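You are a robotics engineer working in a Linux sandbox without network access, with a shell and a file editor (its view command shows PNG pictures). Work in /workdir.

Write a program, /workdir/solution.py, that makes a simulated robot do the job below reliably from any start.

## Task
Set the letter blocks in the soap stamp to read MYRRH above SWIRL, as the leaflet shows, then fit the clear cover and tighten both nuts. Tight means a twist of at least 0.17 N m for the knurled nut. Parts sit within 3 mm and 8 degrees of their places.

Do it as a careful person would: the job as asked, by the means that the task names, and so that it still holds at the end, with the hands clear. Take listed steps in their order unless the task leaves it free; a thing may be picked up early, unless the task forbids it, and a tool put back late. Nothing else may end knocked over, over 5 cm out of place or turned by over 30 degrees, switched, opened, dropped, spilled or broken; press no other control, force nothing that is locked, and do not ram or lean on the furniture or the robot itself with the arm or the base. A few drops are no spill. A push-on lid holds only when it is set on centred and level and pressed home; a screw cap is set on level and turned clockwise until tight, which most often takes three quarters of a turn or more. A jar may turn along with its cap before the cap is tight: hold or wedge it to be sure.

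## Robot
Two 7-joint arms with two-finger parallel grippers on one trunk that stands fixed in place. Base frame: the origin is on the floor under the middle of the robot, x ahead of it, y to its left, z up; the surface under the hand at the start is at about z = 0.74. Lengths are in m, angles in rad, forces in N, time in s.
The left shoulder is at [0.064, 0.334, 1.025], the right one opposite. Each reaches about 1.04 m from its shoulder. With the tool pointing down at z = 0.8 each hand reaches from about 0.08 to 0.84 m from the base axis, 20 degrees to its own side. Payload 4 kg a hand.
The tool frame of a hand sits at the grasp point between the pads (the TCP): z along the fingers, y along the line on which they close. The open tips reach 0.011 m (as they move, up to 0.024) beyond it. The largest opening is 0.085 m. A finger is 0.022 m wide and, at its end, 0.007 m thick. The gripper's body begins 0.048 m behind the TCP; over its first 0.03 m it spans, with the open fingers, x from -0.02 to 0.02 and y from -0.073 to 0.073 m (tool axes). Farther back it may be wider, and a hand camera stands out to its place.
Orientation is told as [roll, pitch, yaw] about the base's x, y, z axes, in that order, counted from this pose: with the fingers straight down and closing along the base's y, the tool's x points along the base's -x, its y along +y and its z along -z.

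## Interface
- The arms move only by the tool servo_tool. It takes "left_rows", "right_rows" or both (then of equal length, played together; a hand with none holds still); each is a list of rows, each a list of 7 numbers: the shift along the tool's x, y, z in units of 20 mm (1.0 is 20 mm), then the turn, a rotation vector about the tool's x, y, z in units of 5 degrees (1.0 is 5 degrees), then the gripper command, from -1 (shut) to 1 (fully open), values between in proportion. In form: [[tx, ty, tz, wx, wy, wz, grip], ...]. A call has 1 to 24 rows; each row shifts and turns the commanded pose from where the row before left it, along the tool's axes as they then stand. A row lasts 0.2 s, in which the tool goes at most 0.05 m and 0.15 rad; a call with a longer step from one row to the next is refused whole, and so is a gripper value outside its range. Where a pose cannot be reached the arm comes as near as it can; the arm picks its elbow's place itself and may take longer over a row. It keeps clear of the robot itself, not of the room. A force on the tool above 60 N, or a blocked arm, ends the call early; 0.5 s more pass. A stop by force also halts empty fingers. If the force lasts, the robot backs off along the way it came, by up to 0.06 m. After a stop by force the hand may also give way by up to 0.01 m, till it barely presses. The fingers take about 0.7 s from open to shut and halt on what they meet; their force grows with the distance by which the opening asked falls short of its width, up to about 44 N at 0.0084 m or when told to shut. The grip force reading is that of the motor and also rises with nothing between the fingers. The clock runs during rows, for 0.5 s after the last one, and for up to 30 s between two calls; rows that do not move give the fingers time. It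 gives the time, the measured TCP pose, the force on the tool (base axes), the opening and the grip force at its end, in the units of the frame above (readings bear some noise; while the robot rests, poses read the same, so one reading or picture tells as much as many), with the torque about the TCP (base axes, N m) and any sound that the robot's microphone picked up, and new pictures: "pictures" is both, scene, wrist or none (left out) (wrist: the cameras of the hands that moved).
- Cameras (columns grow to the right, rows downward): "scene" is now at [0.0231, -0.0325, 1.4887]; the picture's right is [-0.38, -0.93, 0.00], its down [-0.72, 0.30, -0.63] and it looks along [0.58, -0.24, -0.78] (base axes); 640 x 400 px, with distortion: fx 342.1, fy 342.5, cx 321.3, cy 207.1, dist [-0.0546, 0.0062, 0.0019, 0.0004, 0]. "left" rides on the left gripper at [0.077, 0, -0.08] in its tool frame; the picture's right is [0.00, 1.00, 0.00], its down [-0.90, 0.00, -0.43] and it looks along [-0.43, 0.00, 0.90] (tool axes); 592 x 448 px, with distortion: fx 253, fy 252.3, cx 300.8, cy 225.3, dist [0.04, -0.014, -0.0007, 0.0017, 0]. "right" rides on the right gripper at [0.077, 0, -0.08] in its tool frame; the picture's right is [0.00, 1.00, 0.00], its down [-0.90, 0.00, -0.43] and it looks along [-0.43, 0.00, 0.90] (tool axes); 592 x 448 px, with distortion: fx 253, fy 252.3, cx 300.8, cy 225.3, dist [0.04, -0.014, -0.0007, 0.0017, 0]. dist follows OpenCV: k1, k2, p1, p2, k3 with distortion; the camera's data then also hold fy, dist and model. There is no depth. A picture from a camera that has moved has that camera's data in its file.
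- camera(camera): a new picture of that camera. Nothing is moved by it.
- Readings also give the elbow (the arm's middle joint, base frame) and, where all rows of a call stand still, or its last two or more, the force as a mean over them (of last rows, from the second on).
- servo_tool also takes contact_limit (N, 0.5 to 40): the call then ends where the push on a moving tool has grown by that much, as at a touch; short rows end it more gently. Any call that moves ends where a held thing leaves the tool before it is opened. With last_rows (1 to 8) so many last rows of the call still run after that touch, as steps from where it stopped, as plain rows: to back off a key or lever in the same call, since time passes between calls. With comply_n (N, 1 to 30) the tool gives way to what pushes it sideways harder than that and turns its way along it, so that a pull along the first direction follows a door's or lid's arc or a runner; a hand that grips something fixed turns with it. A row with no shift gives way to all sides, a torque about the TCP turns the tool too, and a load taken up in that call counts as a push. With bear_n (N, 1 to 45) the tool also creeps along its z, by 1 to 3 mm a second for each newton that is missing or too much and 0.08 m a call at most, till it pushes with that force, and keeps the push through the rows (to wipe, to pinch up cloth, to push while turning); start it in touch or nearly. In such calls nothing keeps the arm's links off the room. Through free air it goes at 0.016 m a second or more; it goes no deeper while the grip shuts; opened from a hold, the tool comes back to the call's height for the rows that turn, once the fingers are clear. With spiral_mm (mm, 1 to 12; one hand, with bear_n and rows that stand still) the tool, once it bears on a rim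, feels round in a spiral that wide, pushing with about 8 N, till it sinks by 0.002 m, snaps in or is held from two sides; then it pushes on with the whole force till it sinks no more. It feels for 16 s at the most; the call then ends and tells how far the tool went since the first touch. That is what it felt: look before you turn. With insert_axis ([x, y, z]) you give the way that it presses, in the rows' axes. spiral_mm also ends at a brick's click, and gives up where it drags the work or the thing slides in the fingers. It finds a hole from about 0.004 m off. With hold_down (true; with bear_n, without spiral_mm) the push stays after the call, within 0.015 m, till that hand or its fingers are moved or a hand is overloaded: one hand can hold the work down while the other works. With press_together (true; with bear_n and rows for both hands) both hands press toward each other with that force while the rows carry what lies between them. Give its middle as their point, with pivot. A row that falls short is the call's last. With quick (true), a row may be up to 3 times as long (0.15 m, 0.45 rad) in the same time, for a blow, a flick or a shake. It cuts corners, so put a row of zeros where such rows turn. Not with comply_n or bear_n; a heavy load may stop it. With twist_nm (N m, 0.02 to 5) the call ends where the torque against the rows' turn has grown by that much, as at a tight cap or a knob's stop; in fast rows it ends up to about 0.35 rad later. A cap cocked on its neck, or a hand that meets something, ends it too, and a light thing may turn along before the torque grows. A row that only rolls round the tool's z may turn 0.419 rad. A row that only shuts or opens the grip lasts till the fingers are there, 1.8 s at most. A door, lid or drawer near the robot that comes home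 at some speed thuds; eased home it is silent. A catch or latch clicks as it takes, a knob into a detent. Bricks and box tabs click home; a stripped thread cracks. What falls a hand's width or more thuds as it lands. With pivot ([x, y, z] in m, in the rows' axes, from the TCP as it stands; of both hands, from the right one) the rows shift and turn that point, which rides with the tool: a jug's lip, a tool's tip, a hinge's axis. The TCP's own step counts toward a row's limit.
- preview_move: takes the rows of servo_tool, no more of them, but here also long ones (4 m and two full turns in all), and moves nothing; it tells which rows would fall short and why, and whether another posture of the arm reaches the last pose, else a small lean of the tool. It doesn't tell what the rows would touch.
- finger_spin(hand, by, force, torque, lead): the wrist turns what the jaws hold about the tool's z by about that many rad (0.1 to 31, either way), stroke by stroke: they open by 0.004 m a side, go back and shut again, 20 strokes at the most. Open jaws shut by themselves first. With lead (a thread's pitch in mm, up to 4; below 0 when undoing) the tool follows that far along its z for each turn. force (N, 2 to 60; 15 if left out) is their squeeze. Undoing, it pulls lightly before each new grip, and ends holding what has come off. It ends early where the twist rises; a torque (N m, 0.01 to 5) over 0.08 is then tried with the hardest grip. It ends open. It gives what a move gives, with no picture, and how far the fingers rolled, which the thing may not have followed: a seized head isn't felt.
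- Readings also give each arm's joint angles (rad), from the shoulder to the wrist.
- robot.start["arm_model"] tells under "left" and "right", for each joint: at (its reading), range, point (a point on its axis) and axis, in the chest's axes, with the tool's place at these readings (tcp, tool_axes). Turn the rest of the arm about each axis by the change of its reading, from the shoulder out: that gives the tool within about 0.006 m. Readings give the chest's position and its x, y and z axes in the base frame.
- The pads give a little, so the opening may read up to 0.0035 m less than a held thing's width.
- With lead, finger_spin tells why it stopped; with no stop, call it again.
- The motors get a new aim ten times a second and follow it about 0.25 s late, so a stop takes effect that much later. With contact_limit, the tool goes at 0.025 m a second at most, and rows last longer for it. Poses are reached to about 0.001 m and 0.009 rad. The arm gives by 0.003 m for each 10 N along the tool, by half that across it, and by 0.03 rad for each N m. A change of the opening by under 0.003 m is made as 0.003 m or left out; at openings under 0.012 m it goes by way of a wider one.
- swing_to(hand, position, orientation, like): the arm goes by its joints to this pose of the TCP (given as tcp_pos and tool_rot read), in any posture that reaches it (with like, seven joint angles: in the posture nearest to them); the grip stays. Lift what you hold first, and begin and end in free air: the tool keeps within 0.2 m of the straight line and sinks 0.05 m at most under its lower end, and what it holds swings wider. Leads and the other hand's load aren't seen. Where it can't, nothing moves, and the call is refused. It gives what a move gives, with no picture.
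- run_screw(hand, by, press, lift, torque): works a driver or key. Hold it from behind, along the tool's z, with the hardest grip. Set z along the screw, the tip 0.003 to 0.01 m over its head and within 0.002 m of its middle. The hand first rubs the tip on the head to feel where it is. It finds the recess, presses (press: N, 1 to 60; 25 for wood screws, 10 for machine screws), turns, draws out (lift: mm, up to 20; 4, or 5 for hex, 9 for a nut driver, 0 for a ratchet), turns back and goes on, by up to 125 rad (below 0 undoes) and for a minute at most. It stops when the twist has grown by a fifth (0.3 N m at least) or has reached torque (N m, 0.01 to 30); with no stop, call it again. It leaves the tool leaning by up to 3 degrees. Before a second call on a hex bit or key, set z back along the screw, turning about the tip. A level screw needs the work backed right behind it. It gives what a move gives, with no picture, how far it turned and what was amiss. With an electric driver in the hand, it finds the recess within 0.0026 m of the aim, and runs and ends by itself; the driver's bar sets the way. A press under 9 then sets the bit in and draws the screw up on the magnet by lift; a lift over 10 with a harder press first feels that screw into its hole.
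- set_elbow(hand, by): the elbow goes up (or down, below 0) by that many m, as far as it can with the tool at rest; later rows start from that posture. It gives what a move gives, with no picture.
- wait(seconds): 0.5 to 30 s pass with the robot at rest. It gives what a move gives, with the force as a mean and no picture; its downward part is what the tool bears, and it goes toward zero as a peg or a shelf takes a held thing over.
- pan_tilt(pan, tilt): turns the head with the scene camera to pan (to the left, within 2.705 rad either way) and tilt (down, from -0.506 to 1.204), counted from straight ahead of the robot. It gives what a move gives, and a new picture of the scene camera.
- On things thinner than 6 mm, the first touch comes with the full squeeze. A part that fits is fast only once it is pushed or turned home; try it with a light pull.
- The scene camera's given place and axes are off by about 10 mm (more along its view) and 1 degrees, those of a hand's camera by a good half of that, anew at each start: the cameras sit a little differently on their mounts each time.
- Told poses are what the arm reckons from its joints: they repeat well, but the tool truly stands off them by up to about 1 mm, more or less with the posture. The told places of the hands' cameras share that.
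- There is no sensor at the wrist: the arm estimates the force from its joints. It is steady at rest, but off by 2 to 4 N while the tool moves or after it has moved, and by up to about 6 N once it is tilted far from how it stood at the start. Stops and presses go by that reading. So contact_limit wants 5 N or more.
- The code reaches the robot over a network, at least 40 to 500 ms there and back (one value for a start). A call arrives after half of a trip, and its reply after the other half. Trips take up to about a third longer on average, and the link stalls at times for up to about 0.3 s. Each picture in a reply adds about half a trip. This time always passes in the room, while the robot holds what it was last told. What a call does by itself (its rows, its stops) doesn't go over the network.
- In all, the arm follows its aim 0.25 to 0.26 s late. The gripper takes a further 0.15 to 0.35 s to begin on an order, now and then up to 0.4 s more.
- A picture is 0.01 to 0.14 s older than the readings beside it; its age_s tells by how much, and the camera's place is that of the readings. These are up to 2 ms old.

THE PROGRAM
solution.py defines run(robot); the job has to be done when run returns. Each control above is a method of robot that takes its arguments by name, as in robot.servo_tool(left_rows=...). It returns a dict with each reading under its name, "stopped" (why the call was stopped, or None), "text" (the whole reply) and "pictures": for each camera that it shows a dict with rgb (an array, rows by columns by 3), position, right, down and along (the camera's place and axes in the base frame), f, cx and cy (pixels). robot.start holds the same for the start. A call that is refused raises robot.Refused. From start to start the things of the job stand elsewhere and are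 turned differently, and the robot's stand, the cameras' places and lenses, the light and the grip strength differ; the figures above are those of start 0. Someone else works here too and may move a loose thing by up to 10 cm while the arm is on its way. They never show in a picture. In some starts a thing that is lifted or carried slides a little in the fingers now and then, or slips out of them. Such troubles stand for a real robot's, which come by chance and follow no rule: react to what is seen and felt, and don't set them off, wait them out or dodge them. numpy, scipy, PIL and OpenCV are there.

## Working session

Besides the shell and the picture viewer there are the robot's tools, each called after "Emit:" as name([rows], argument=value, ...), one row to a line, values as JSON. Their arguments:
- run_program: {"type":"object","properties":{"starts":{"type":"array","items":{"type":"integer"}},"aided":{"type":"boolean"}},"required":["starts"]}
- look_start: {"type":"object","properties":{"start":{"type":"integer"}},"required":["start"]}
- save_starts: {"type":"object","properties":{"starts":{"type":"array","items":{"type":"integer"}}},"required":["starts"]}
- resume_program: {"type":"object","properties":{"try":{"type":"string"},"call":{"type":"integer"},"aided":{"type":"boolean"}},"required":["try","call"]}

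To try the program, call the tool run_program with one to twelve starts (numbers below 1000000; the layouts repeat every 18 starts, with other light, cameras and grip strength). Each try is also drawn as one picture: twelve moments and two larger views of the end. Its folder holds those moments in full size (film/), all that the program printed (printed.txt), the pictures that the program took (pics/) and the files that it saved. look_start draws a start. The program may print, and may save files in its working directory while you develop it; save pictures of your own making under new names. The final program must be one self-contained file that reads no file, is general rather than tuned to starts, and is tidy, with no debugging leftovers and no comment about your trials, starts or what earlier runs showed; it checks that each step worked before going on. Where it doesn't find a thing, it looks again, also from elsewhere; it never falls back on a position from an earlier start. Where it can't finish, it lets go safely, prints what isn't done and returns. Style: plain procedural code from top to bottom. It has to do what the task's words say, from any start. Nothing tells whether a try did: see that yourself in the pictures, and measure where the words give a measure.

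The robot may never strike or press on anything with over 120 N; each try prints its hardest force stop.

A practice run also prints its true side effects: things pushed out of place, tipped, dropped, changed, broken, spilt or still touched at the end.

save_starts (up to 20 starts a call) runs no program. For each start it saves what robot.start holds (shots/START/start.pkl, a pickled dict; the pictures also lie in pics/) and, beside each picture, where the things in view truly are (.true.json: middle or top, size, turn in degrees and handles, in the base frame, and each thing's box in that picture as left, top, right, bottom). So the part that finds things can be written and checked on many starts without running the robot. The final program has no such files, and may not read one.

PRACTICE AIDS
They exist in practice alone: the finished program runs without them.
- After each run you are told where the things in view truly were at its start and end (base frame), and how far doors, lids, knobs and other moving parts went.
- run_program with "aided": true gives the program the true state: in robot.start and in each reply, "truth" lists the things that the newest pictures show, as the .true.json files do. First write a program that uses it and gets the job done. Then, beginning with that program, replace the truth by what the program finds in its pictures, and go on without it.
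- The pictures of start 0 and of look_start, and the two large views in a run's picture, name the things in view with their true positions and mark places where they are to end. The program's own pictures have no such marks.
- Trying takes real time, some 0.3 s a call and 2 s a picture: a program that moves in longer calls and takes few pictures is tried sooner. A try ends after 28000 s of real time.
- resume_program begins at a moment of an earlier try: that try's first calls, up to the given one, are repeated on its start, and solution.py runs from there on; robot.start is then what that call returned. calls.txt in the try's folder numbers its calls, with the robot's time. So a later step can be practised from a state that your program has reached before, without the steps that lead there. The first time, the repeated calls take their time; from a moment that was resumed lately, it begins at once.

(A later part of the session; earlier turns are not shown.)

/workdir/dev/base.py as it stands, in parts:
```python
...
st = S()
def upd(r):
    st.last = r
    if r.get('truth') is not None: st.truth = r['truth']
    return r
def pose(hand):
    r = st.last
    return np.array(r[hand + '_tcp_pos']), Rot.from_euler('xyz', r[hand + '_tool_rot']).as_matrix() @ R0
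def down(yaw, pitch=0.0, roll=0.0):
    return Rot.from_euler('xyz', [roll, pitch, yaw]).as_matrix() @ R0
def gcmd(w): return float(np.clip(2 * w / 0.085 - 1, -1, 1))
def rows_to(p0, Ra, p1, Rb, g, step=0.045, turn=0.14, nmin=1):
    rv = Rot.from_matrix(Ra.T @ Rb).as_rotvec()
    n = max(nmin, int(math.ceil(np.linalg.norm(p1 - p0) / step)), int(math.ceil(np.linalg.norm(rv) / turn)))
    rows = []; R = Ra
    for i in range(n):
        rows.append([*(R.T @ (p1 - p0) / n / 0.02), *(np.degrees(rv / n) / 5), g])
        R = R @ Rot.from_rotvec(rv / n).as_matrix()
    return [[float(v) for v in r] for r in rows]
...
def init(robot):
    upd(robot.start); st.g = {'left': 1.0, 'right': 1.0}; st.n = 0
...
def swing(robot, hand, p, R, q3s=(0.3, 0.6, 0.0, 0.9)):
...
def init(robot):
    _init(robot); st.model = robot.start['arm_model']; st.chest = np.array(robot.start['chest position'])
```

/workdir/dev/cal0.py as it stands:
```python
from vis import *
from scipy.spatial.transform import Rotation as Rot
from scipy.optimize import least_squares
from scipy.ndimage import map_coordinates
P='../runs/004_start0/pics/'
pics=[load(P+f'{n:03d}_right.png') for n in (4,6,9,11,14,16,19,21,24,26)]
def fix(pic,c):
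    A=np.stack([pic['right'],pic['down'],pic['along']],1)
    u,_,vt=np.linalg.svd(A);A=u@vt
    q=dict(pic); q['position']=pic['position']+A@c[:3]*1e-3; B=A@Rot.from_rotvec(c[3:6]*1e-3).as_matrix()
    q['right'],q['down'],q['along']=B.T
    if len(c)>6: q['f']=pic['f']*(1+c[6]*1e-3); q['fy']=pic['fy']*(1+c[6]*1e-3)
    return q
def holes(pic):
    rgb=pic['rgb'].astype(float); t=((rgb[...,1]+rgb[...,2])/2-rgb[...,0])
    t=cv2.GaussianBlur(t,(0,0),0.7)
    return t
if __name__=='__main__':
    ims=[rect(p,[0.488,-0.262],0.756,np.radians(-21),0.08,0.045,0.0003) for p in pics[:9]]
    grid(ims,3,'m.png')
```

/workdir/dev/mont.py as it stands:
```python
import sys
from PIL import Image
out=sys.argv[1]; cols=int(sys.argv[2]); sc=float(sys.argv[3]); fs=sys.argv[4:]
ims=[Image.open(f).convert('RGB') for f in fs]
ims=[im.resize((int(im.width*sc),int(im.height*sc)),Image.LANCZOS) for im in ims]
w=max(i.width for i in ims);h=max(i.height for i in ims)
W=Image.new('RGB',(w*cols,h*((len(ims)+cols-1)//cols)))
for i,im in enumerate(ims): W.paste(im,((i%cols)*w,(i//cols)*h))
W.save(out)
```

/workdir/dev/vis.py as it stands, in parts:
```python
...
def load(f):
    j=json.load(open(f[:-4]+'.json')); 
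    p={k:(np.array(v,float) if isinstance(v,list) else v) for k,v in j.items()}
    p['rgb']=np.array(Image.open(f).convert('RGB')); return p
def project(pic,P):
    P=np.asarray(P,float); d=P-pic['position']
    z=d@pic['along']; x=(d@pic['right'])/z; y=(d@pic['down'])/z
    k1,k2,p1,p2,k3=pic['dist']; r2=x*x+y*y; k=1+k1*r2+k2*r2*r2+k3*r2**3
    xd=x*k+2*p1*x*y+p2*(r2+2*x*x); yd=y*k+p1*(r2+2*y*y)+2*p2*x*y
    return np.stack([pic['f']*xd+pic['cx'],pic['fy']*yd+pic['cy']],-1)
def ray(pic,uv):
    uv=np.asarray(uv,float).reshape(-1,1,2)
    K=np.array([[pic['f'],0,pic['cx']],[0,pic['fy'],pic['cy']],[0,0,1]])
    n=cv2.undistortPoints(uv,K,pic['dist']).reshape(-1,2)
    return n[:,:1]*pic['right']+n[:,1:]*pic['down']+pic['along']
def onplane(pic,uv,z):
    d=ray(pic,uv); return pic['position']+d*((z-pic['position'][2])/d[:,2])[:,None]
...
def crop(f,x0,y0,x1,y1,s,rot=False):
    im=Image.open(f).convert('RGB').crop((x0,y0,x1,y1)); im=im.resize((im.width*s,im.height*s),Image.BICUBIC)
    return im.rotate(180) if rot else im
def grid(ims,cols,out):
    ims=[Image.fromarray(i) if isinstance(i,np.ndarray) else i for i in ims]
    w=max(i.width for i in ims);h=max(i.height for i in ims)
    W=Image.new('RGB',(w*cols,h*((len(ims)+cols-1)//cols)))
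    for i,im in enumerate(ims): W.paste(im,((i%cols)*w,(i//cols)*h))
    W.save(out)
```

Emit:
run_program(starts=[0])

```text
start 0: the program ran to its end; ended at 146 s after 36 calls; force stops 0; side effects: none; picture: runs/005_start0/film.png
truly, at the start (base frame, m): stamp body middle [0.488, -0.262, 0.768], turned -21.0 degrees; letter m block middle [0.68, -0.194, 0.754], turned 168.0 degrees; letter y block middle [0.734, -0.374, 0.754], turned 18.0 degrees; letter r block middle [0.744, -0.455, 0.754], turned 25.0 degrees; letter r block middle [0.702, -0.648, 0.754], turned 122.0 degrees; letter h block middle [0.417, -0.171, 0.754], turned -96.0 degrees; letter s block middle [0.355, -0.43, 0.754], turned -54.0 degrees; letter w block middle [0.708, -0.564, 0.754], turned 44.0 degrees; letter i block middle [0.688, -0.151, 0.754], turned -100.0 degrees; letter r block middle [0.485, -0.545, 0.754], turned -85.0 degrees; letter l block middle [0.722, -0.199, 0.754], turned -143.0 degrees; stamp cover middle [0.618, -0.302, 0.755], turned -91.0 degrees; knurled nut middle [0.737, -0.125, 0.748], turned 18.0 degrees; knurled nut middle [0.476, -0.355, 0.748], turned -34.0 degrees; letter t block middle [0.56, -0.436, 0.759], turned -90.0 degrees; letter u block middle [0.56, -0.482, 0.759], turned -90.0 degrees
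truly, at the end (base frame, m): stamp body middle [0.488, -0.262, 0.768], turned -21.0 degrees; letter m block middle [0.68, -0.194, 0.754], turned 168.0 degrees; letter y block middle [0.734, -0.374, 0.754], turned 18.0 degrees; letter r block middle [0.744, -0.455, 0.754], turned 25.0 degrees; letter r block middle [0.702, -0.648, 0.754], turned 122.0 degrees; letter h block middle [0.417, -0.171, 0.754], turned -96.0 degrees; letter s block middle [0.355, -0.43, 0.754], turned -54.0 degrees; letter w block middle [0.708, -0.564, 0.754], turned 44.0 degrees; letter i block middle [0.688, -0.151, 0.754], turned -100.0 degrees; letter r block middle [0.485, -0.545, 0.754], turned -85.0 degrees; letter l block middle [0.722, -0.199, 0.754], turned -143.0 degrees; stamp cover middle [0.618, -0.302, 0.755], turned -91.0 degrees; knurled nut middle [0.737, -0.125, 0.748], turned 18.0 degrees; knurled nut middle [0.476, -0.355, 0.748], turned -34.0 degrees; letter u block middle [0.56, -0.482, 0.759], turned -90.0 degrees; letter holder middle [0.588, -0.505, 0.748], turned -90.0 degrees
.4 p [0.4502, -0.2201, 0.8604] rot [0.002, -0.002, -0.001] F [2.2, 0.7, 1.3] T [-0.06, 0.43, -0.06] w 0.0304 gf 0.1 q [0.232, 0.471, -0.052, 1.92, 0.033, 0.749, 2.838] stop None
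swing [ 0.271  0.472  0.     1.921  0.     0.749 -1.843] dq [ 0.031 -0.004  0.04   0.006 -0.028 -0.007  0.031] dp [ 0.   0.2 -0.4] dt 15.2 None
 t 93.8 p [0.45, -0.2199, 0.8596] rot [-0.005, -0.001, 1.574] F [1.0, 0.4, 0.5] T [-0.17, 0.26, 0.01] w 0.0304 gf 0.1 q [0.302, 0.469, 0.04, 1.927, -0.028, 0.742, -1.812] stop None
swing [ 0.271  0.472  0.     1.921  0.     0.749 -1.843] dq [ 0.031 -0.003  0.04   0.006 -0.028 -0.007  0.031] dp [ 0.   0.1 -0.4] dt 1.9 None
 t 97.2 p [0.45, -0.2198, 0.8596] rot [-0.006, -0.002, 1.565] F [1.5, 0.0, 0.4] T [-0.06, 0.34, -0.01] w 0.0423 gf 0.0 q [0.304, 0.468, 0.044, 1.927, -0.03, 0.742, -1.819] stop None
swing [ 0.271  0.472  0.     1.921  0.     0.749 -1.843] dq [ 0.033 -0.003  0.044  0.006 -0.03  -0.007  0.024] dp [ 0.   0.2 -0.4] dt 1.9 None
 t 100.7 p [0.45, -0.2198, 0.8596] rot [-0.006, -0.002, 1.565] F [1.5, 0.1, 0.3] T [-0.08, 0.34, -0.01] w 0.0184 gf 0.0 q [0.304, 0.469, 0.044, 1.927, -0.03, 0.742, -1.819] stop None
swing [ 0.271  0.472  0.     1.921  0.     0.749 -1.843] dq [ 0.033 -0.003  0.044  0.006 -0.03  -0.007  0.024] dp [ 0.   0.2 -0.4] dt 1.9 None
 t 104.7 p [0.45, -0.2198, 0.8596] rot [-0.006, -0.002, 1.565] F [1.6, 0.1, 0.3] T [-0.07, 0.36, 0.0] w 0.0853 gf 0.0 q [0.304, 0.469, 0.044, 1.927, -0.03, 0.742, -1.819] stop None
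swing [ 0.271  0.472  0.     1.921  0.     0.749 -0.273] dq [-0.018  0.003 -0.026 -0.003  0.017  0.003 -0.015] dp [ 0.3 -0.2 -0.4] dt 6.4 None
 t 113.0 p [0.4503, -0.2201, 0.8596] rot [0.001, -0.002, 3.142] F [0.3, 0.3, 0.1] T [-0.14, 0.11, -0.06] w 0.0176 gf 0.0 q [0.253, 0.475, -0.024, 1.918, 0.017, 0.752, -0.29] stop None
swing [ 0.376  0.038  0.3    1.81  -0.012  1.295 -2.615] dq [ 0.031 -0.     0.032  0.    -0.     0.002  0.004] dp [0.1 0.4 0.3] dt 6.8 None
swing [-0.256  0.773  0.3    1.667 -0.308  0.748 -2.348] dq [ 0.013  0.004  0.019 -0.004 -0.013  0.009  0.014] dp [ 0.  -0.3  0. ] dt 7.1 None
low [ 0.44516695 -0.54859469  0.76891028]
low [ 0.48856296 -0.5848359   0.76891028]
swing [-0.508  0.905  0.3    1.434 -0.468  1.066 -0.484] dq [-0.007 -0.004 -0.014  0.008  0.011 -0.012 -0.008] dp [-0.9 -0.1 -0.3] dt 7.1 None
low [ 0.52483872 -0.54146876  0.76891028]
swing [-0.194  1.015  0.3    1.138 -0.055  1.396 -2.626] dq [ 0.018  0.006  0.044  0.    -0.036  0.002  0.024] dp [ 0.1 -0.3 -0.4] dt 8.0 None
```

```bash
cd /workdir && head -10 runs/005_start0/printed.txt | cut -c1-200; P=runs/005_start0/pics; ls $P/*.png | xargs -n1 basename | tr '\n' ' '; python3 dev/mont.py dev/m.png 3 1 $(ls $P/*right.png | sed -n 2,6p); python3 dev/mont.py dev/m2.png 3 1 $(ls $P/*left.png | sed -n 2,7p)
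```

```text
swing [ 0.376  0.038  0.3    1.81  -0.012  1.295 -2.615] dq [ 0.064  0.002  0.07  -0.002 -0.004  0.005  0.011] dp [0.6 0.2 0.4] dt 15.2 None
NO IK [0.55, -0.35, 1.05]
swing [0.74  0.691 0.3   1.246 0.433 1.883 0.794] dq [-0.024 -0.002 -0.045 -0.005  0.016  0.012 -0.021] dp [0.2 0.1 0.1] dt 10.9 None
swing [0.521 0.421 0.3   1.498 0.504 1.263 1.433] dq [-0.027  0.001 -0.038 -0.007  0.011  0.013 -0.007] dp [ 0.4 -0.3  0.1] dt 3.7 None
swing [0.253 0.414 0.3   1.544 0.026 0.935 2.636] dq [-0.058 -0.007 -0.084  0.002  0.046 -0.005 -0.039] dp [-0.2 -0.1  0.1] dt 5.3 None
swing [ 0.279  0.416  0.3    1.541 -0.316  0.954 -2.509] dq [ 0.014  0.001  0.018 -0.003 -0.009  0.006  0.01 ] dp [-0.1  0.2  0.2] dt 16.5 None
swing [ 0.401  0.566  0.3    2.006 -1.503  1.236 -0.647] dq [-0.026 -0.006 -0.038 -0.002  0.011 -0.025 -0.009] dp [-0.2  0.  -0.2] dt 7.5 None
swing [0.271 0.471 0.    1.921 0.    0.749 2.87 ] dq [-0.039  0.002 -0.052  0.001  0.033  0.    -0.032] dp [0.1 0.  0.3] dt 16.5 None
 t 77.4 p [0.4502, -0.2201, 0.8604] rot [0.002, -0.002, -0.001] F [2.2, 0.7, 1.3] T [-0.06, 0.43, -0.06] w 0.0304 gf 0.1 q [0.232, 0.471, -0.052, 1.92, 0.033, 0.749, 2.838] stop None
swing [ 0.271  0.472  0.     1.921  0.     0.749 -1.843] dq [ 0.031 -0.004  0.04   0.006 -0.028 -0.007  0.031] dp [ 0.   0.2 -0.4] dt 15.2 None
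000_left.png 000_right.png 000_scene.png 005_right.png 007_right.png 010_right.png 013_right.png 019_left.png 023_left.png 026_left.png 030_left.png 034_left.png 038_left.png 044_right.png 047_right.png 050_right.png 
```

View /workdir/dev/m.png

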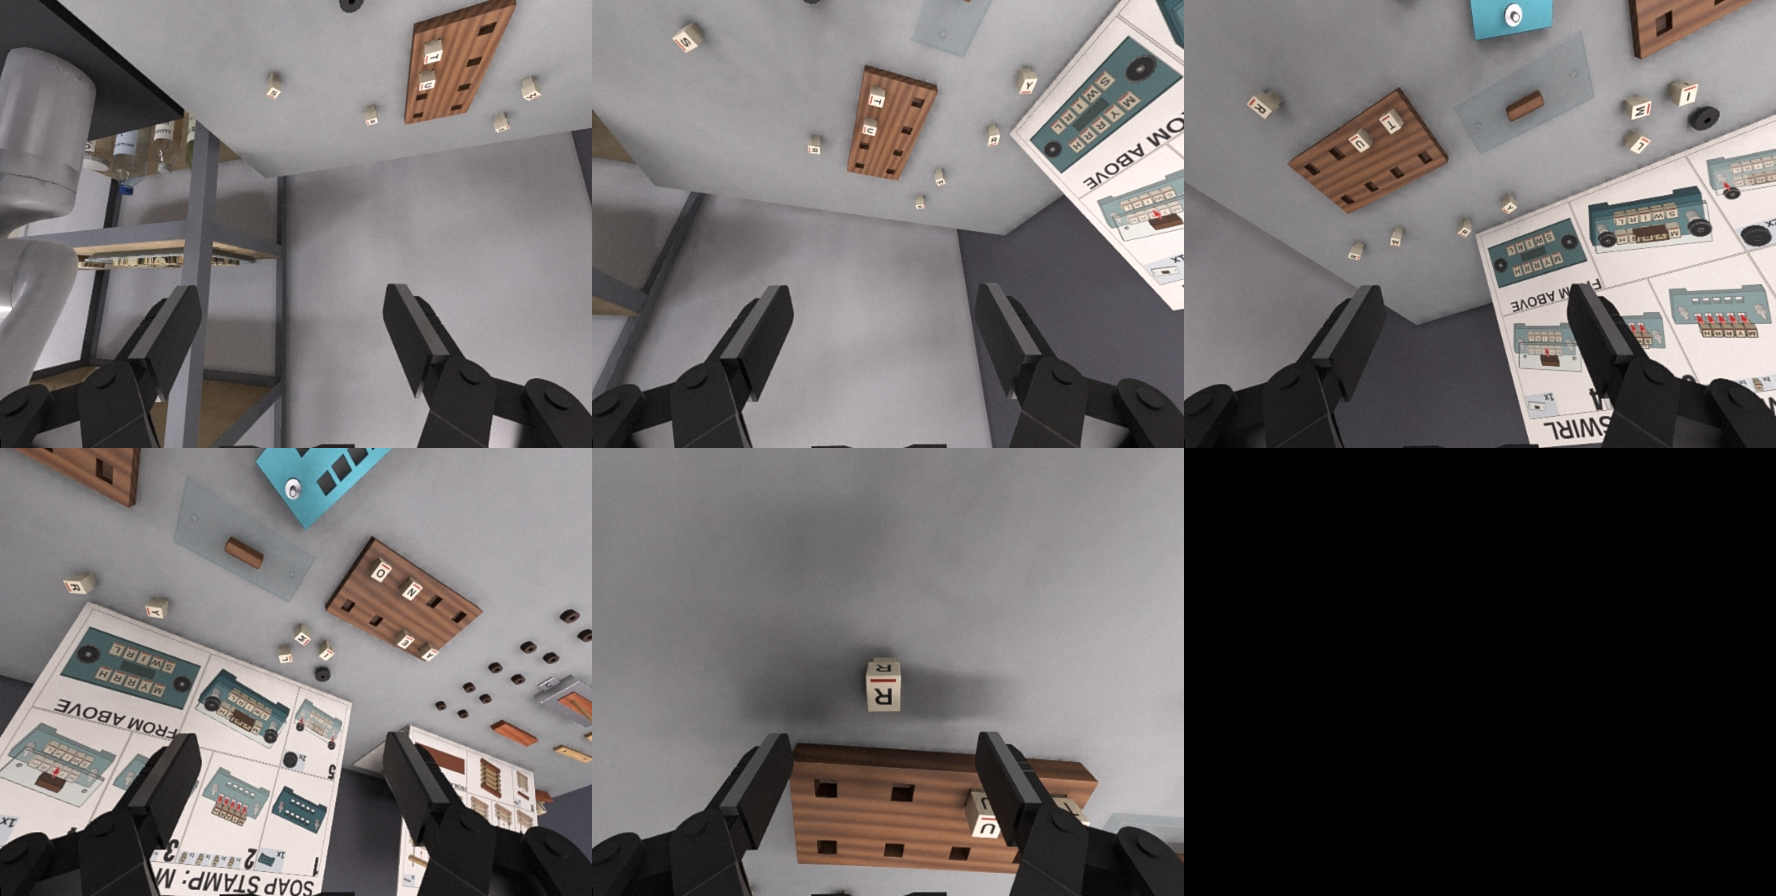

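View /workdir/dev/m2.png

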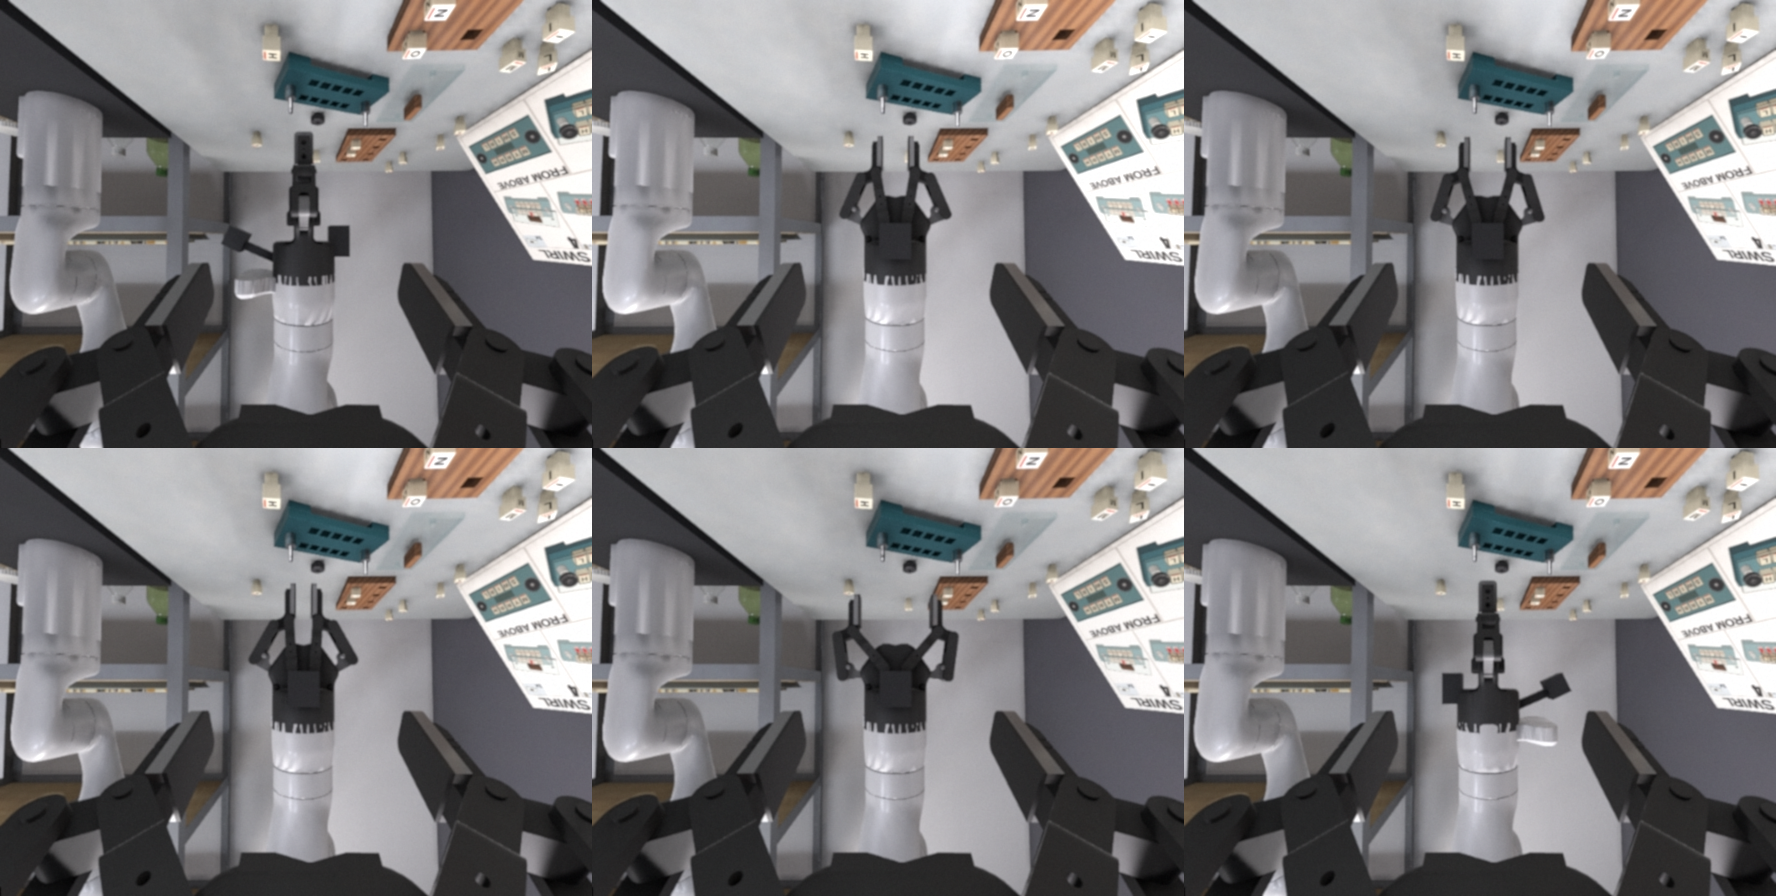

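```bash
cd /workdir/dev && cat > m1.py <<'E'
from cal0 import *
x=np.load('cal004.npy'); c=x[4:10]
P='../runs/005_start0/pics/'
ims=[]
for n in (19,23,30,34):
    p=load(P+f'{n:03d}_left.png')
    xs=np.arange(-0.13,0.13,0.0006); zs=np.arange(0.22,-0.04,-0.0006)
    Q=np.zeros((len(zs),len(xs),3)); Q[...,0]=0.45+xs; Q[...,1]=-0.22; Q[...,2]=0.86+zs[:,None]
    uv=project(p,Q).astype(np.float32); im=cv2.remap(p['rgb'],uv[...,0],uv[...,1],cv2.INTER_CUBIC)
    im=(255*(im/255.)**0.6).astype(np.uint8)
    for v in np.arange(-0.12,0.121,0.02): X=int((v+0.13)/0.0006); im[:,X]=(im[:,X]*0.6+np.array([100,0,0])*(1 if abs(v)>1e-6 else 0)).astype(np.uint8)
    for v in np.arange(-0.02,0.21,0.02): Y=int((0.22-v)/0.0006); im[Y]=(im[Y]*0.6+np.array([100,0,0])*(1 if abs(v)>1e-6 else 0)).astype(np.uint8)
    ims.append(im)
grid(ims,4,'m.png')
def tri(obs):
    A=np.zeros((3,3));b=np.zeros(3)
    for p,uv in obs:
        d=ray(p,uv)[0];d/=np.linalg.norm(d);M=np.eye(3)-np.outer(d,d);A+=M;b+=M@p['position']
    return np.linalg.solve(A,b).round(3)
p5,p7,p10,p13=[fix(load(P+f'{n:03d}_right.png'),c) for n in (5,7,10,13)]
print('table corners',onplane(p5,[(268,177),(572,131)],0.74).round(3),onplane(p7,[(65,186),(411,235)],0.74).round(3))
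print('leaflet foot',onplane(p13,[(91,154),(353,255),(410,277)],0.742).round(3),onplane(p7,[(418,132)],0.742).round(3))
p4=fix(load('../runs/003_start0/pics/004_right.png'),c)
print('leaflet top right',tri([(p7,(582,309)),(p4,(182,384))]),'foot',tri([(p7,(418,132)),(p4,(152,47))]))
# post: vertical line seen in p5 and scene
def line2d(p,uv):
    d=ray(p,uv)[0]; return p['position'][:2],d[:2]/np.linalg.norm(d[:2])
def inter(a,b):
    t=np.linalg.solve(np.stack([a[1],-b[1]],1),b[0]-a[0]); return (a[0]+t[0]*a[1]).round(3)
s6=load('../runs/004_start0/pics/106_scene.png'); s4=load('../runs/004_start0/pics/104_scene.png')
print('post', inter(line2d(p5,(213,220)),line2d(s6,(184,30))), inter(line2d(p5,(189,220)),line2d(s6,(220,30))), inter(line2d(p5,(213,220)),line2d(s4,(468,30))),inter(line2d(p5,(189,220)),line2d(s4,(508,30))))
print('back post',inter(line2d(p5,(286,220)),line2d(p7,(112,196))))
print('room corner',inter(line2d(p5,(580,170)),line2d(p7,(382,380))))
E
python3 m1.py
```

```text
table corners [[ 0.187 -0.761  0.74 ]
 [ 0.861 -0.77   0.74 ]] [[ 0.182 -0.761  0.74 ]
 [ 0.993 -0.767  0.74 ]]
leaflet foot [[ 0.778 -0.454  0.742]
 [ 0.779 -0.032  0.742]
 [ 0.78   0.113  0.742]] [[ 0.778 -0.458  0.742]]
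leaflet top right [ 0.872 -0.419  1.008] foot [ 0.778 -0.457  0.742]
post [ 0.161 -0.565] [ 0.11  -0.555] [ 0.16  -0.567] [ 0.11  -0.556]
back post [ 0.145 -1.004]
room corner [ 2.817 -4.101]
```

View /workdir/dev/m.png

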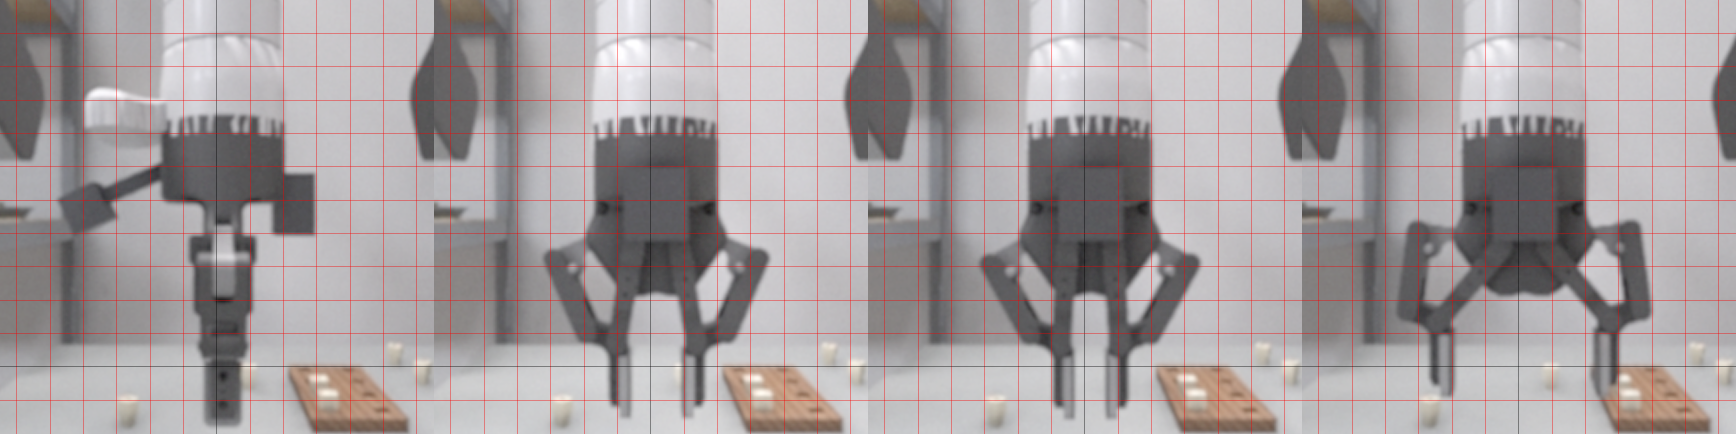

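```bash
cd /workdir/dev && cat >> m1.py <<'E'
for p,uv in ((p4,(182,384)),(p7,(582,309)),(s6,(0,0)),(load('../runs/004_start0/pics/105_scene.png'),(470,223))):
    d=ray(p,uv)[0]; print((p['position']+d*(-0.456-p['position'][1])/d[1]).round(3))
R=[fix(load(P+f'{n:03d}_right.png'),c) for n in (44,47,50)]
ims=[]
for p in R:
    u,v=project(p,[0.485,-0.545,0.755]); u=int(u);v=int(v)
    ims.append(Image.fromarray(p['rgb']).crop((u-45,v-45,u+45,v+45)).resize((630,630),Image.BICUBIC)); print(u-45,v-45)
grid(ims,3,'m.png')
E
python3 m1.py | tail -7
```

```text
[ 0.989 -0.456  1.007]
[ 0.926 -0.456  1.005]
[ 0.3   -0.456  1.507]
[ 0.931 -0.456  0.99 ]
248 189
247 295
249 186
```

View /workdir/dev/m.png

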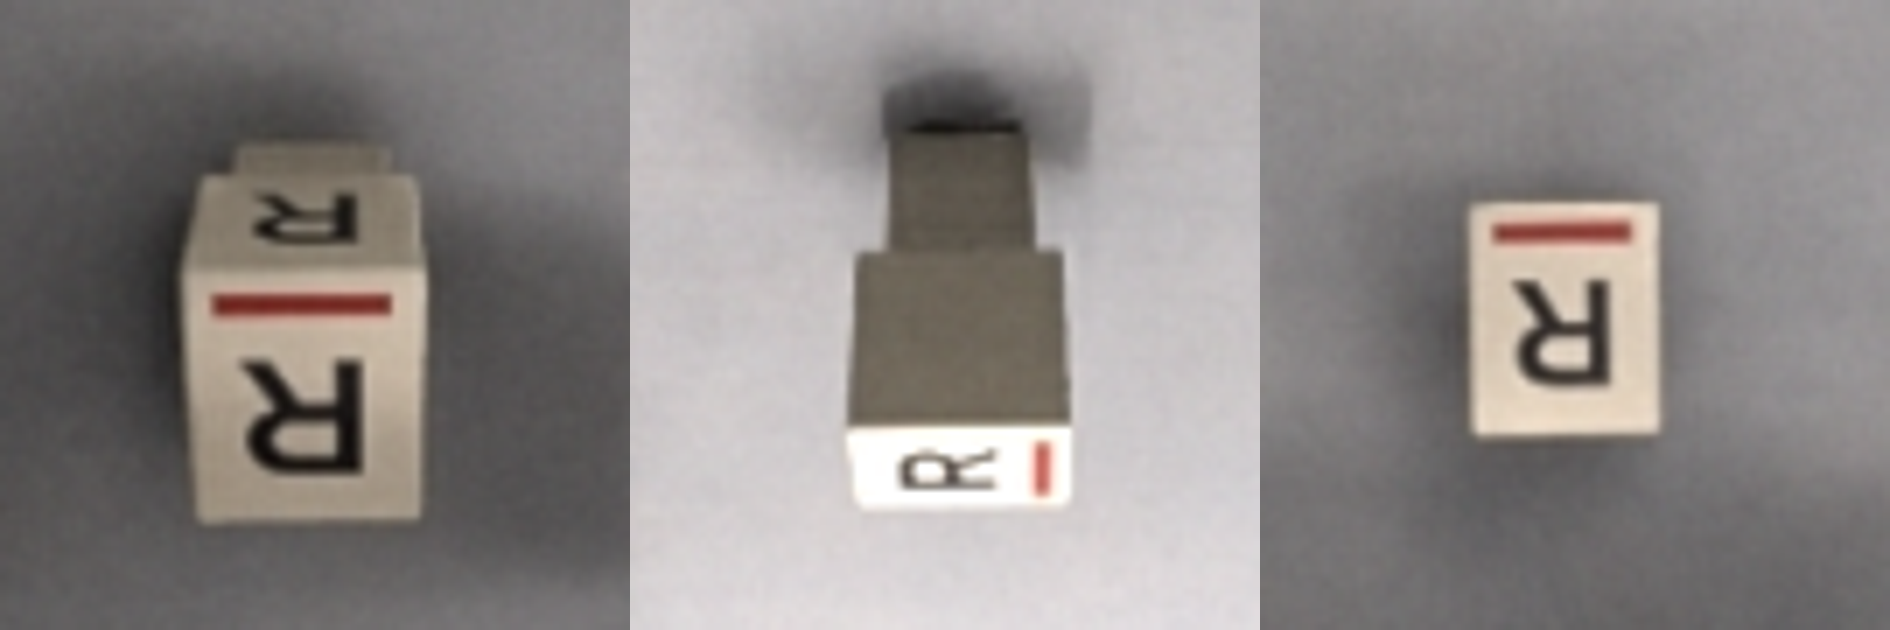

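```bash
cd /workdir/dev && cat > m2.py <<'E'
from cal0 import *
x=np.load('cal004.npy'); c=x[4:10]
P='../runs/005_start0/pics/'
R=[fix(load(P+f'{n:03d}_right.png'),c) for n in (44,47,50)]
O=[(248,189),(247,295),(249,186)]
def px(i,X,Y): return np.array([O[i][0]+(X-630*i+.5)/7-.5,O[i][1]+(Y+.5)/7-.5])
def obs(v):
    x0,y0,z0,yaw,a,b,h,sa,sb,sh=v
    L=[(0,(183,268),(a,-b,0)),(0,(427,268),(-a,-b,0)),(0,(198,522),(a,b,0)),(0,(421,519),(-a,b,0)),
       (0,(201,178),(a,-b,-h)),(0,(415,177),(-a,-b,-h)),(0,(238,145),(sa,-sb,-sh)),(0,(388,145),(-sa,-sb,-sh)),
       (1,(848,428),(a,b,0)),(1,(1071,427),(a,-b,0)),(1,(858,510),(-a,b,0)),(1,(1068,507),(-a,-b,0)),
       (1,(856,254),(a,b,-h)),(1,(1060,251),(a,-b,-h)),(1,(891,136),(sa,sb,-sh)),(1,(1028,132),(sa,-sb,-sh)),
       (2,(1470,204),(a,-b,0)),(2,(1661,203),(-a,-b,0)),(2,(1473,436),(a,b,0)),(2,(1659,433),(-a,b,0))]
    cs,sn=np.cos(yaw),np.sin(yaw);r=[]
    for i,uv,(X,Y,Z) in L:
        r+=list(project(R[i],np.array([x0+cs*X-sn*Y,y0+sn*X+cs*Y,z0+Z])*1e-3)-px(i,*uv))
    return np.array(r)
r=least_squares(obs,[485,-545,769,np.radians(-85),7.5,9,14,5.5,6.5,28]);print(r.x.round(2),np.degrees(r.x[3]),r.fun.round(1))
E
python3 m2.py
```

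```text
[ 484.26 -545.92  767.63   -1.48    7.24    8.97   14.5     5.53    6.38
   26.74] -84.6252173208004 [-0.3  0.8 -0.4  0.6 -0.5  0.5 -0.   0.7 -0.2  0.   0.2  0.  -0.1  0.1
 -0.1 -0.   0.1  0.1  0.2 -0.2  0.2 -0.8  0.3 -0.7  0.4 -0.1  0.8 -0.
  0.6 -0.2  0.7  0.2  0.7  0.1  0.2 -0.1  0.8 -0.1  0.9 -0. ]
```

```bash
cd /workdir && cat > dev/e4.py <<'E'
cmd = {}
def sw(robot, hand, p, R):
    swing(robot, hand, p, R); cmd[hand] = (np.array(p, float), R)
def go(robot, hand, p, R=None, step=0.02, **kw):
    p0, Ra = cmd[hand]; R = Ra if R is None else R
    rows = rows_to(p0, Ra, np.array(p, float), R, st.g[hand], step=step)
    r = upd(robot.servo_tool(**{hand + '_rows': rows}, **kw))
    cmd[hand] = (np.array(p, float), R)
    if r['stopped'] or 'bear_n' in kw: print('STOP', r['stopped']); cmd[hand] = pose(hand)
    return r
def grip(robot, hand, w):
    st.g[hand] = gcmd(w); return upd(robot.servo_tool(**{hand + '_rows': [[0,0,0,0,0,0,st.g[hand]]]}))
def err(hand, p, R):
    q, Q = pose(hand); return np.round((q - p) * 1e3, 2), np.round(np.degrees(Rot.from_matrix(Q @ R.T).as_rotvec()), 2)
def run(robot):
    t0 = time.time()
    init(robot); H = 'right'
    sw(robot, 'left', [0.38, 0.3, 1.05], down(0.2))
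    rng = np.random.default_rng(0)
    R = down(2.77)
    sw(robot, H, [0.49, -0.26, 0.87], R)
    for trial in range(5):
        p = np.array([0.49, -0.26, 0.84]) + np.r_[rng.uniform(-0.05, 0.05, 2), 0]
        c = p.copy()
        print('trial')
        for k in range(5):
            go(robot, H, c + [0, 0, 0.006]); go(robot, H, c, step=0.003)
            e = err(H, p, R); 
            go(robot, H, c - [0, 0, 0.002], step=0.002); e2 = err(H, p, R)
            go(robot, H, c - [0, 0, 0.005], step=0.002); e3 = err(H, p, R)
            print('  ', e[0], e[1], e2[0], e3[0]); c[:2] -= e[0][:2] * 1e-3
    for trial in range(5):
        p = np.array([0.49, -0.26, 0.84]) + np.r_[rng.uniform(-0.05, 0.05, 2), 0]
        c = p.copy(); out = []
        for k in range(7):
            go(robot, H, c); e = err(H, p, R); out.append(e[0]); c[:2] -= e[0][:2] * 1e-3
        go(robot, H, c + e[0]*[1e-3,1e-3,0] - [0, 0, 0.003], step=0.002); out.append(err(H, p, R)[0])
        print('direct', *out)
    print('real', time.time() - t0, st.last['clock'])
E
cat dev/base.py dev/e4.py > solution.py
```

```text
(no output)
```

Emit:
run_program(starts=[0])

```text
start 0: the program ran to its end; ended at 199 s after 142 calls; force stops 0; side effects: none; picture: runs/006_start0/film.png
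truly, at the start (base frame, m): stamp body middle [0.488, -0.262, 0.768], turned -21.0 degrees; letter m block middle [0.68, -0.194, 0.754], turned 168.0 degrees; letter y block middle [0.734, -0.374, 0.754], turned 18.0 degrees; letter r block middle [0.744, -0.455, 0.754], turned 25.0 degrees; letter r block middle [0.702, -0.648, 0.754], turned 122.0 degrees; letter h block middle [0.417, -0.171, 0.754], turned -96.0 degrees; letter s block middle [0.355, -0.43, 0.754], turned -54.0 degrees; letter w block middle [0.708, -0.564, 0.754], turned 44.0 degrees; letter i block middle [0.688, -0.151, 0.754], turned -100.0 degrees; letter r block middle [0.485, -0.545, 0.754], turned -85.0 degrees; letter l block middle [0.722, -0.199, 0.754], turned -143.0 degrees; stamp cover middle [0.618, -0.302, 0.755], turned -91.0 degrees; knurled nut middle [0.737, -0.125, 0.748], turned 18.0 degrees; knurled nut middle [0.476, -0.355, 0.748], turned -34.0 degrees; letter t block middle [0.56, -0.436, 0.759], turned -90.0 degrees; letter u block middle [0.56, -0.482, 0.759], turned -90.0 degrees
truly, at the end (base frame, m): stamp body middle [0.488, -0.262, 0.768], turned -21.0 degrees; letter m block middle [0.68, -0.194, 0.754], turned 168.0 degrees; letter r block middle [0.744, -0.455, 0.754], turned 25.0 degrees; letter r block middle [0.702, -0.648, 0.754], turned 122.0 degrees; letter h block middle [0.417, -0.171, 0.754], turned -96.0 degrees; letter s block middle [0.355, -0.43, 0.754], turned -54.0 degrees; letter w block middle [0.708, -0.564, 0.754], turned 44.0 degrees; letter i block middle [0.688, -0.151, 0.754], turned -100.0 degrees; letter r block middle [0.485, -0.545, 0.754], turned -85.0 degrees; letter l block middle [0.722, -0.199, 0.754], turned -143.0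 degrees; stamp cover middle [0.618, -0.302, 0.755], turned -91.0 degrees; knurled nut middle [0.737, -0.125, 0.748], turned 18.0 degrees; knurled nut middle [0.476, -0.355, 0.748], turned -34.0 degrees; letter o block middle [0.56, -0.164, 0.759], turned -90.0 degrees; letter n block middle [0.56, -0.118, 0.759], turned -90.0 degrees; letter t block middle [0.56, -0.436, 0.759], turned -90.0 degrees
55 -0.4 ] [-0.16  0.06 -0.23] [ 0.3   0.45 -2.1 ] [ 0.4   0.45 -4.9 ]
   [ 0.6   0.35 -0.2 ] [-0.16  0.06 -0.23] [ 0.6  -0.95 -2.5 ] [ 0.6  -0.65 -4.6 ]
   [-0.1  -0.25  0.2 ] [-0.11  0.04 -0.23] [ 0.   -0.45 -2.  ] [-0.2  -0.35 -5.  ]
   [-0.2  -0.15 -0.1 ] [-0.11  0.04 -0.23] [ 0.1  -0.15 -2.4 ] [ 0.   -0.25 -5.1 ]
   [-0.1  -0.15  0.3 ] [-0.11  0.04 -0.23] [ 0.5  -0.35 -2.  ] [ 0.6  -0.25 -5.  ]
trial
   [-0.13  0.52  0.  ] [-0.16  0.06 -0.23] [ 0.57  0.52 -2.2 ] [-0.23  1.12 -5.  ]
   [ 0.07 -0.18 -0.1 ] [-0.16  0.06 -0.23] [ 0.47  0.12 -1.9 ] [ 0.67 -0.18 -5.2 ]
   [-0.03 -0.08 -0.3 ] [-0.16  0.06 -0.23] [-0.33  0.72 -2.5 ] [ 0.37  0.52 -4.6 ]
   [-0.73  0.12  0.  ] [-0.16  0.06 -0.23] [-0.13  0.02 -2.2 ] [ 0.37  0.42 -5.2 ]
   [ 0.47  0.02 -0.5 ] [-0.16  0.06 -0.23] [ 0.67  0.32 -2.3 ] [ 0.77  0.42 -5.3 ]
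trial
   [0.04 0.85 0.  ] [-0.16  0.06 -0.23] [ 0.04  0.45 -2.4 ] [ 0.24  0.75 -4.9 ]
   [ 0.14 -0.25 -0.3 ] [-0.16  0.06 -0.23] [ 0.04 -0.25 -2.4 ] [-0.06 -0.35 -5.5 ]
   [-0.56 -0.15 -0.2 ] [-0.16  0.06 -0.23] [-0.06 -0.05 -2.  ] [-0.36 -0.05 -5.2 ]
   [ 0.44 -0.15 -0.2 ] [-0.16  0.06 -0.23] [-0.06  0.25 -2.4 ] [-0.26  0.45 -5.3 ]
   [0.24 0.15 0.1 ] [-0.2  -0.04 -0.23] [ 0.24  0.35 -2.2 ] [-0.46  0.45 -5.4 ]
trial
   [-0.56  0.69 -0.3 ] [-0.16  0.06 -0.23] [-0.26  0.59 -2.5 ] [-0.06  0.89 -4.6 ]
   [ 0.44  0.09 -0.1 ] [-0.16  0.06 -0.23] [ 0.54  0.19 -2.3 ] [ 0.24  0.09 -5.4 ]
   [-0.46  0.49 -0.5 ] [-0.16  0.06 -0.23] [-0.36 -0.61 -2.7 ] [ 0.34 -0.41 -4.6 ]
   [ 0.64 -0.61 -0.4 ] [-0.2  -0.04 -0.23] [ 0.64 -0.61 -2.1 ] [ 0.54 -0.81 -5.3 ]
   [ 0.34 -0.01 -0.4 ] [-0.16  0.06 -0.23] [ 0.24  0.09 -2.3 ] [-0.16  0.09 -5.  ]
direct [-0.09  0.43  0.3 ] [-0.19  0.63  0.4 ] [ 0.21 -0.97  0.4 ] [-0.49  0.73  0.2 ] [ 0.11 -0.77  0.4 ] [0.81 0.23 0.6 ] [-0.49  0.53  0.4 ] [-0.49  0.83 -2.9 ]
direct [-0.04  0.94  0.1 ] [ 0.46 -0.76  0.2 ] [-0.74 -0.06 -0.3 ] [ 0.06  0.04 -0.4 ] [ 0.26 -0.06  0.  ] [ 0.16 -0.06 -0.1 ] [ 0.16 -0.06  0.  ] [-0.44 -0.06 -2.8 ]
direct [0.03 0.63 0.  ] [-0.37 -0.57 -0.1 ] [0.03 0.53 0.4 ] [0.03 0.33 0.3 ] [-0.37 -0.47  0.1 ] [1.13 0.23 0.2 ] [-0.17 -0.57  0.2 ] [-0.47 -0.37 -3.2 ]
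direct [-0.12  0.75  0.  ] [-0.52 -0.45  0.  ] [0.88 0.35 0.1 ] [-0.72 -0.45  0.1 ] [0.88 0.35 0.  ] [-0.42 -0.45  0.2 ] [-0.12  0.95  0.  ] [ 0.08  0.55 -3.1 ]
direct [-0.87  0.63 -0.3 ] [ 0.83  0.03 -0.3 ] [ 0.83  0.13 -0.2 ] [-0.77 -0.27 -0.4 ] [-0.77 -0.27 -0.4 ] [ 0.73  0.13 -0.5 ] [-0.47  0.53 -0.5 ] [-0.27  0.53 -3.1 ]
real 54.492436170578 198.8
```

```bash
cd /workdir; cat runs/006_start0/printed.txt
```

```text
swing [ 0.376  0.038  0.3    1.81  -0.012  1.295  2.869] dq [-0.013 -0.001 -0.009  0.002 -0.002 -0.002  0.006] dp [-0.3  0.7 -0.2] dt 2.7 None
swing [ 0.368  0.514  0.3    1.816 -0.196  0.84  -0.344] dq [-0.007 -0.001 -0.012  0.001  0.011  0.    -0.016] dp [-0.2  0.1 -0.2] dt 7.6 None
trial
   [0.1  0.32 0.3 ] [-0.16  0.06 -0.23] [-0.2   0.12 -1.9 ] [-0.1   0.32 -5.7 ]
   [ 0.3  -0.28 -0.2 ] [-0.16  0.06 -0.23] [ 0.    0.02 -2.1 ] [ 0.3  -0.08 -4.6 ]
   [-1.1   0.42 -0.4 ] [-0.16  0.06 -0.23] [-0.8   0.12 -2.2 ] [-0.5   0.12 -5.6 ]
   [ 1.2  -0.28 -0.2 ] [-0.16  0.06 -0.23] [ 0.4   0.12 -2.3 ] [ 0.7   0.02 -5.5 ]
   [-1.2  -0.28 -0.2 ] [-0.16  0.06 -0.23] [-0.7  -0.38 -2.4 ] [-0.6  -0.18 -4.4 ]
trial
   [-0.3   0.55 -0.4 ] [-0.16  0.06 -0.23] [ 0.3   0.45 -2.1 ] [ 0.4   0.45 -4.9 ]
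   [ 0.6   0.35 -0.2 ] [-0.16  0.06 -0.23] [ 0.6  -0.95 -2.5 ] [ 0.6  -0.65 -4.6 ]
   [-0.1  -0.25  0.2 ] [-0.11  0.04 -0.23] [ 0.   -0.45 -2.  ] [-0.2  -0.35 -5.  ]
   [-0.2  -0.15 -0.1 ] [-0.11  0.04 -0.23] [ 0.1  -0.15 -2.4 ] [ 0.   -0.25 -5.1 ]
   [-0.1  -0.15  0.3 ] [-0.11  0.04 -0.23] [ 0.5  -0.35 -2.  ] [ 0.6  -0.25 -5.  ]
trial
   [-0.13  0.52  0.  ] [-0.16  0.06 -0.23] [ 0.57  0.52 -2.2 ] [-0.23  1.12 -5.  ]
   [ 0.07 -0.18 -0.1 ] [-0.16  0.06 -0.23] [ 0.47  0.12 -1.9 ] [ 0.67 -0.18 -5.2 ]
   [-0.03 -0.08 -0.3 ] [-0.16  0.06 -0.23] [-0.33  0.72 -2.5 ] [ 0.37  0.52 -4.6 ]
   [-0.73  0.12  0.  ] [-0.16  0.06 -0.23] [-0.13  0.02 -2.2 ] [ 0.37  0.42 -5.2 ]
   [ 0.47  0.02 -0.5 ] [-0.16  0.06 -0.23] [ 0.67  0.32 -2.3 ] [ 0.77  0.42 -5.3 ]
trial
   [0.04 0.85 0.  ] [-0.16  0.06 -0.23] [ 0.04  0.45 -2.4 ] [ 0.24  0.75 -4.9 ]
   [ 0.14 -0.25 -0.3 ] [-0.16  0.06 -0.23] [ 0.04 -0.25 -2.4 ] [-0.06 -0.35 -5.5 ]
   [-0.56 -0.15 -0.2 ] [-0.16  0.06 -0.23] [-0.06 -0.05 -2.  ] [-0.36 -0.05 -5.2 ]
   [ 0.44 -0.15 -0.2 ] [-0.16  0.06 -0.23] [-0.06  0.25 -2.4 ] [-0.26  0.45 -5.3 ]
   [0.24 0.15 0.1 ] [-0.2  -0.04 -0.23] [ 0.24  0.35 -2.2 ] [-0.46  0.45 -5.4 ]
trial
   [-0.56  0.69 -0.3 ] [-0.16  0.06 -0.23] [-0.26  0.59 -2.5 ] [-0.06  0.89 -4.6 ]
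   [ 0.44  0.09 -0.1 ] [-0.16  0.06 -0.23] [ 0.54  0.19 -2.3 ] [ 0.24  0.09 -5.4 ]
   [-0.46  0.49 -0.5 ] [-0.16  0.06 -0.23] [-0.36 -0.61 -2.7 ] [ 0.34 -0.41 -4.6 ]
   [ 0.64 -0.61 -0.4 ] [-0.2  -0.04 -0.23] [ 0.64 -0.61 -2.1 ] [ 0.54 -0.81 -5.3 ]
   [ 0.34 -0.01 -0.4 ] [-0.16  0.06 -0.23] [ 0.24  0.09 -2.3 ] [-0.16  0.09 -5.  ]
direct [-0.09  0.43  0.3 ] [-0.19  0.63  0.4 ] [ 0.21 -0.97  0.4 ] [-0.49  0.73  0.2 ] [ 0.11 -0.77  0.4 ] [0.81 0.23 0.6 ] [-0.49  0.53  0.4 ] [-0.49  0.83 -2.9 ]
direct [-0.04  0.94  0.1 ] [ 0.46 -0.76  0.2 ] [-0.74 -0.06 -0.3 ] [ 0.06  0.04 -0.4 ] [ 0.26 -0.06  0.  ] [ 0.16 -0.06 -0.1 ] [ 0.16 -0.06  0.  ] [-0.44 -0.06 -2.8 ]
direct [0.03 0.63 0.  ] [-0.37 -0.57 -0.1 ] [0.03 0.53 0.4 ] [0.03 0.33 0.3 ] [-0.37 -0.47  0.1 ] [1.13 0.23 0.2 ] [-0.17 -0.57  0.2 ] [-0.47 -0.37 -3.2 ]
direct [-0.12  0.75  0.  ] [-0.52 -0.45  0.  ] [0.88 0.35 0.1 ] [-0.72 -0.45  0.1 ] [0.88 0.35 0.  ] [-0.42 -0.45  0.2 ] [-0.12  0.95  0.  ] [ 0.08  0.55 -3.1 ]
direct [-0.87  0.63 -0.3 ] [ 0.83  0.03 -0.3 ] [ 0.83  0.13 -0.2 ] [-0.77 -0.27 -0.4 ] [-0.77 -0.27 -0.4 ] [ 0.73  0.13 -0.5 ] [-0.47  0.53 -0.5 ] [-0.27  0.53 -3.1 ]
real 54.492436170578 198.8
```

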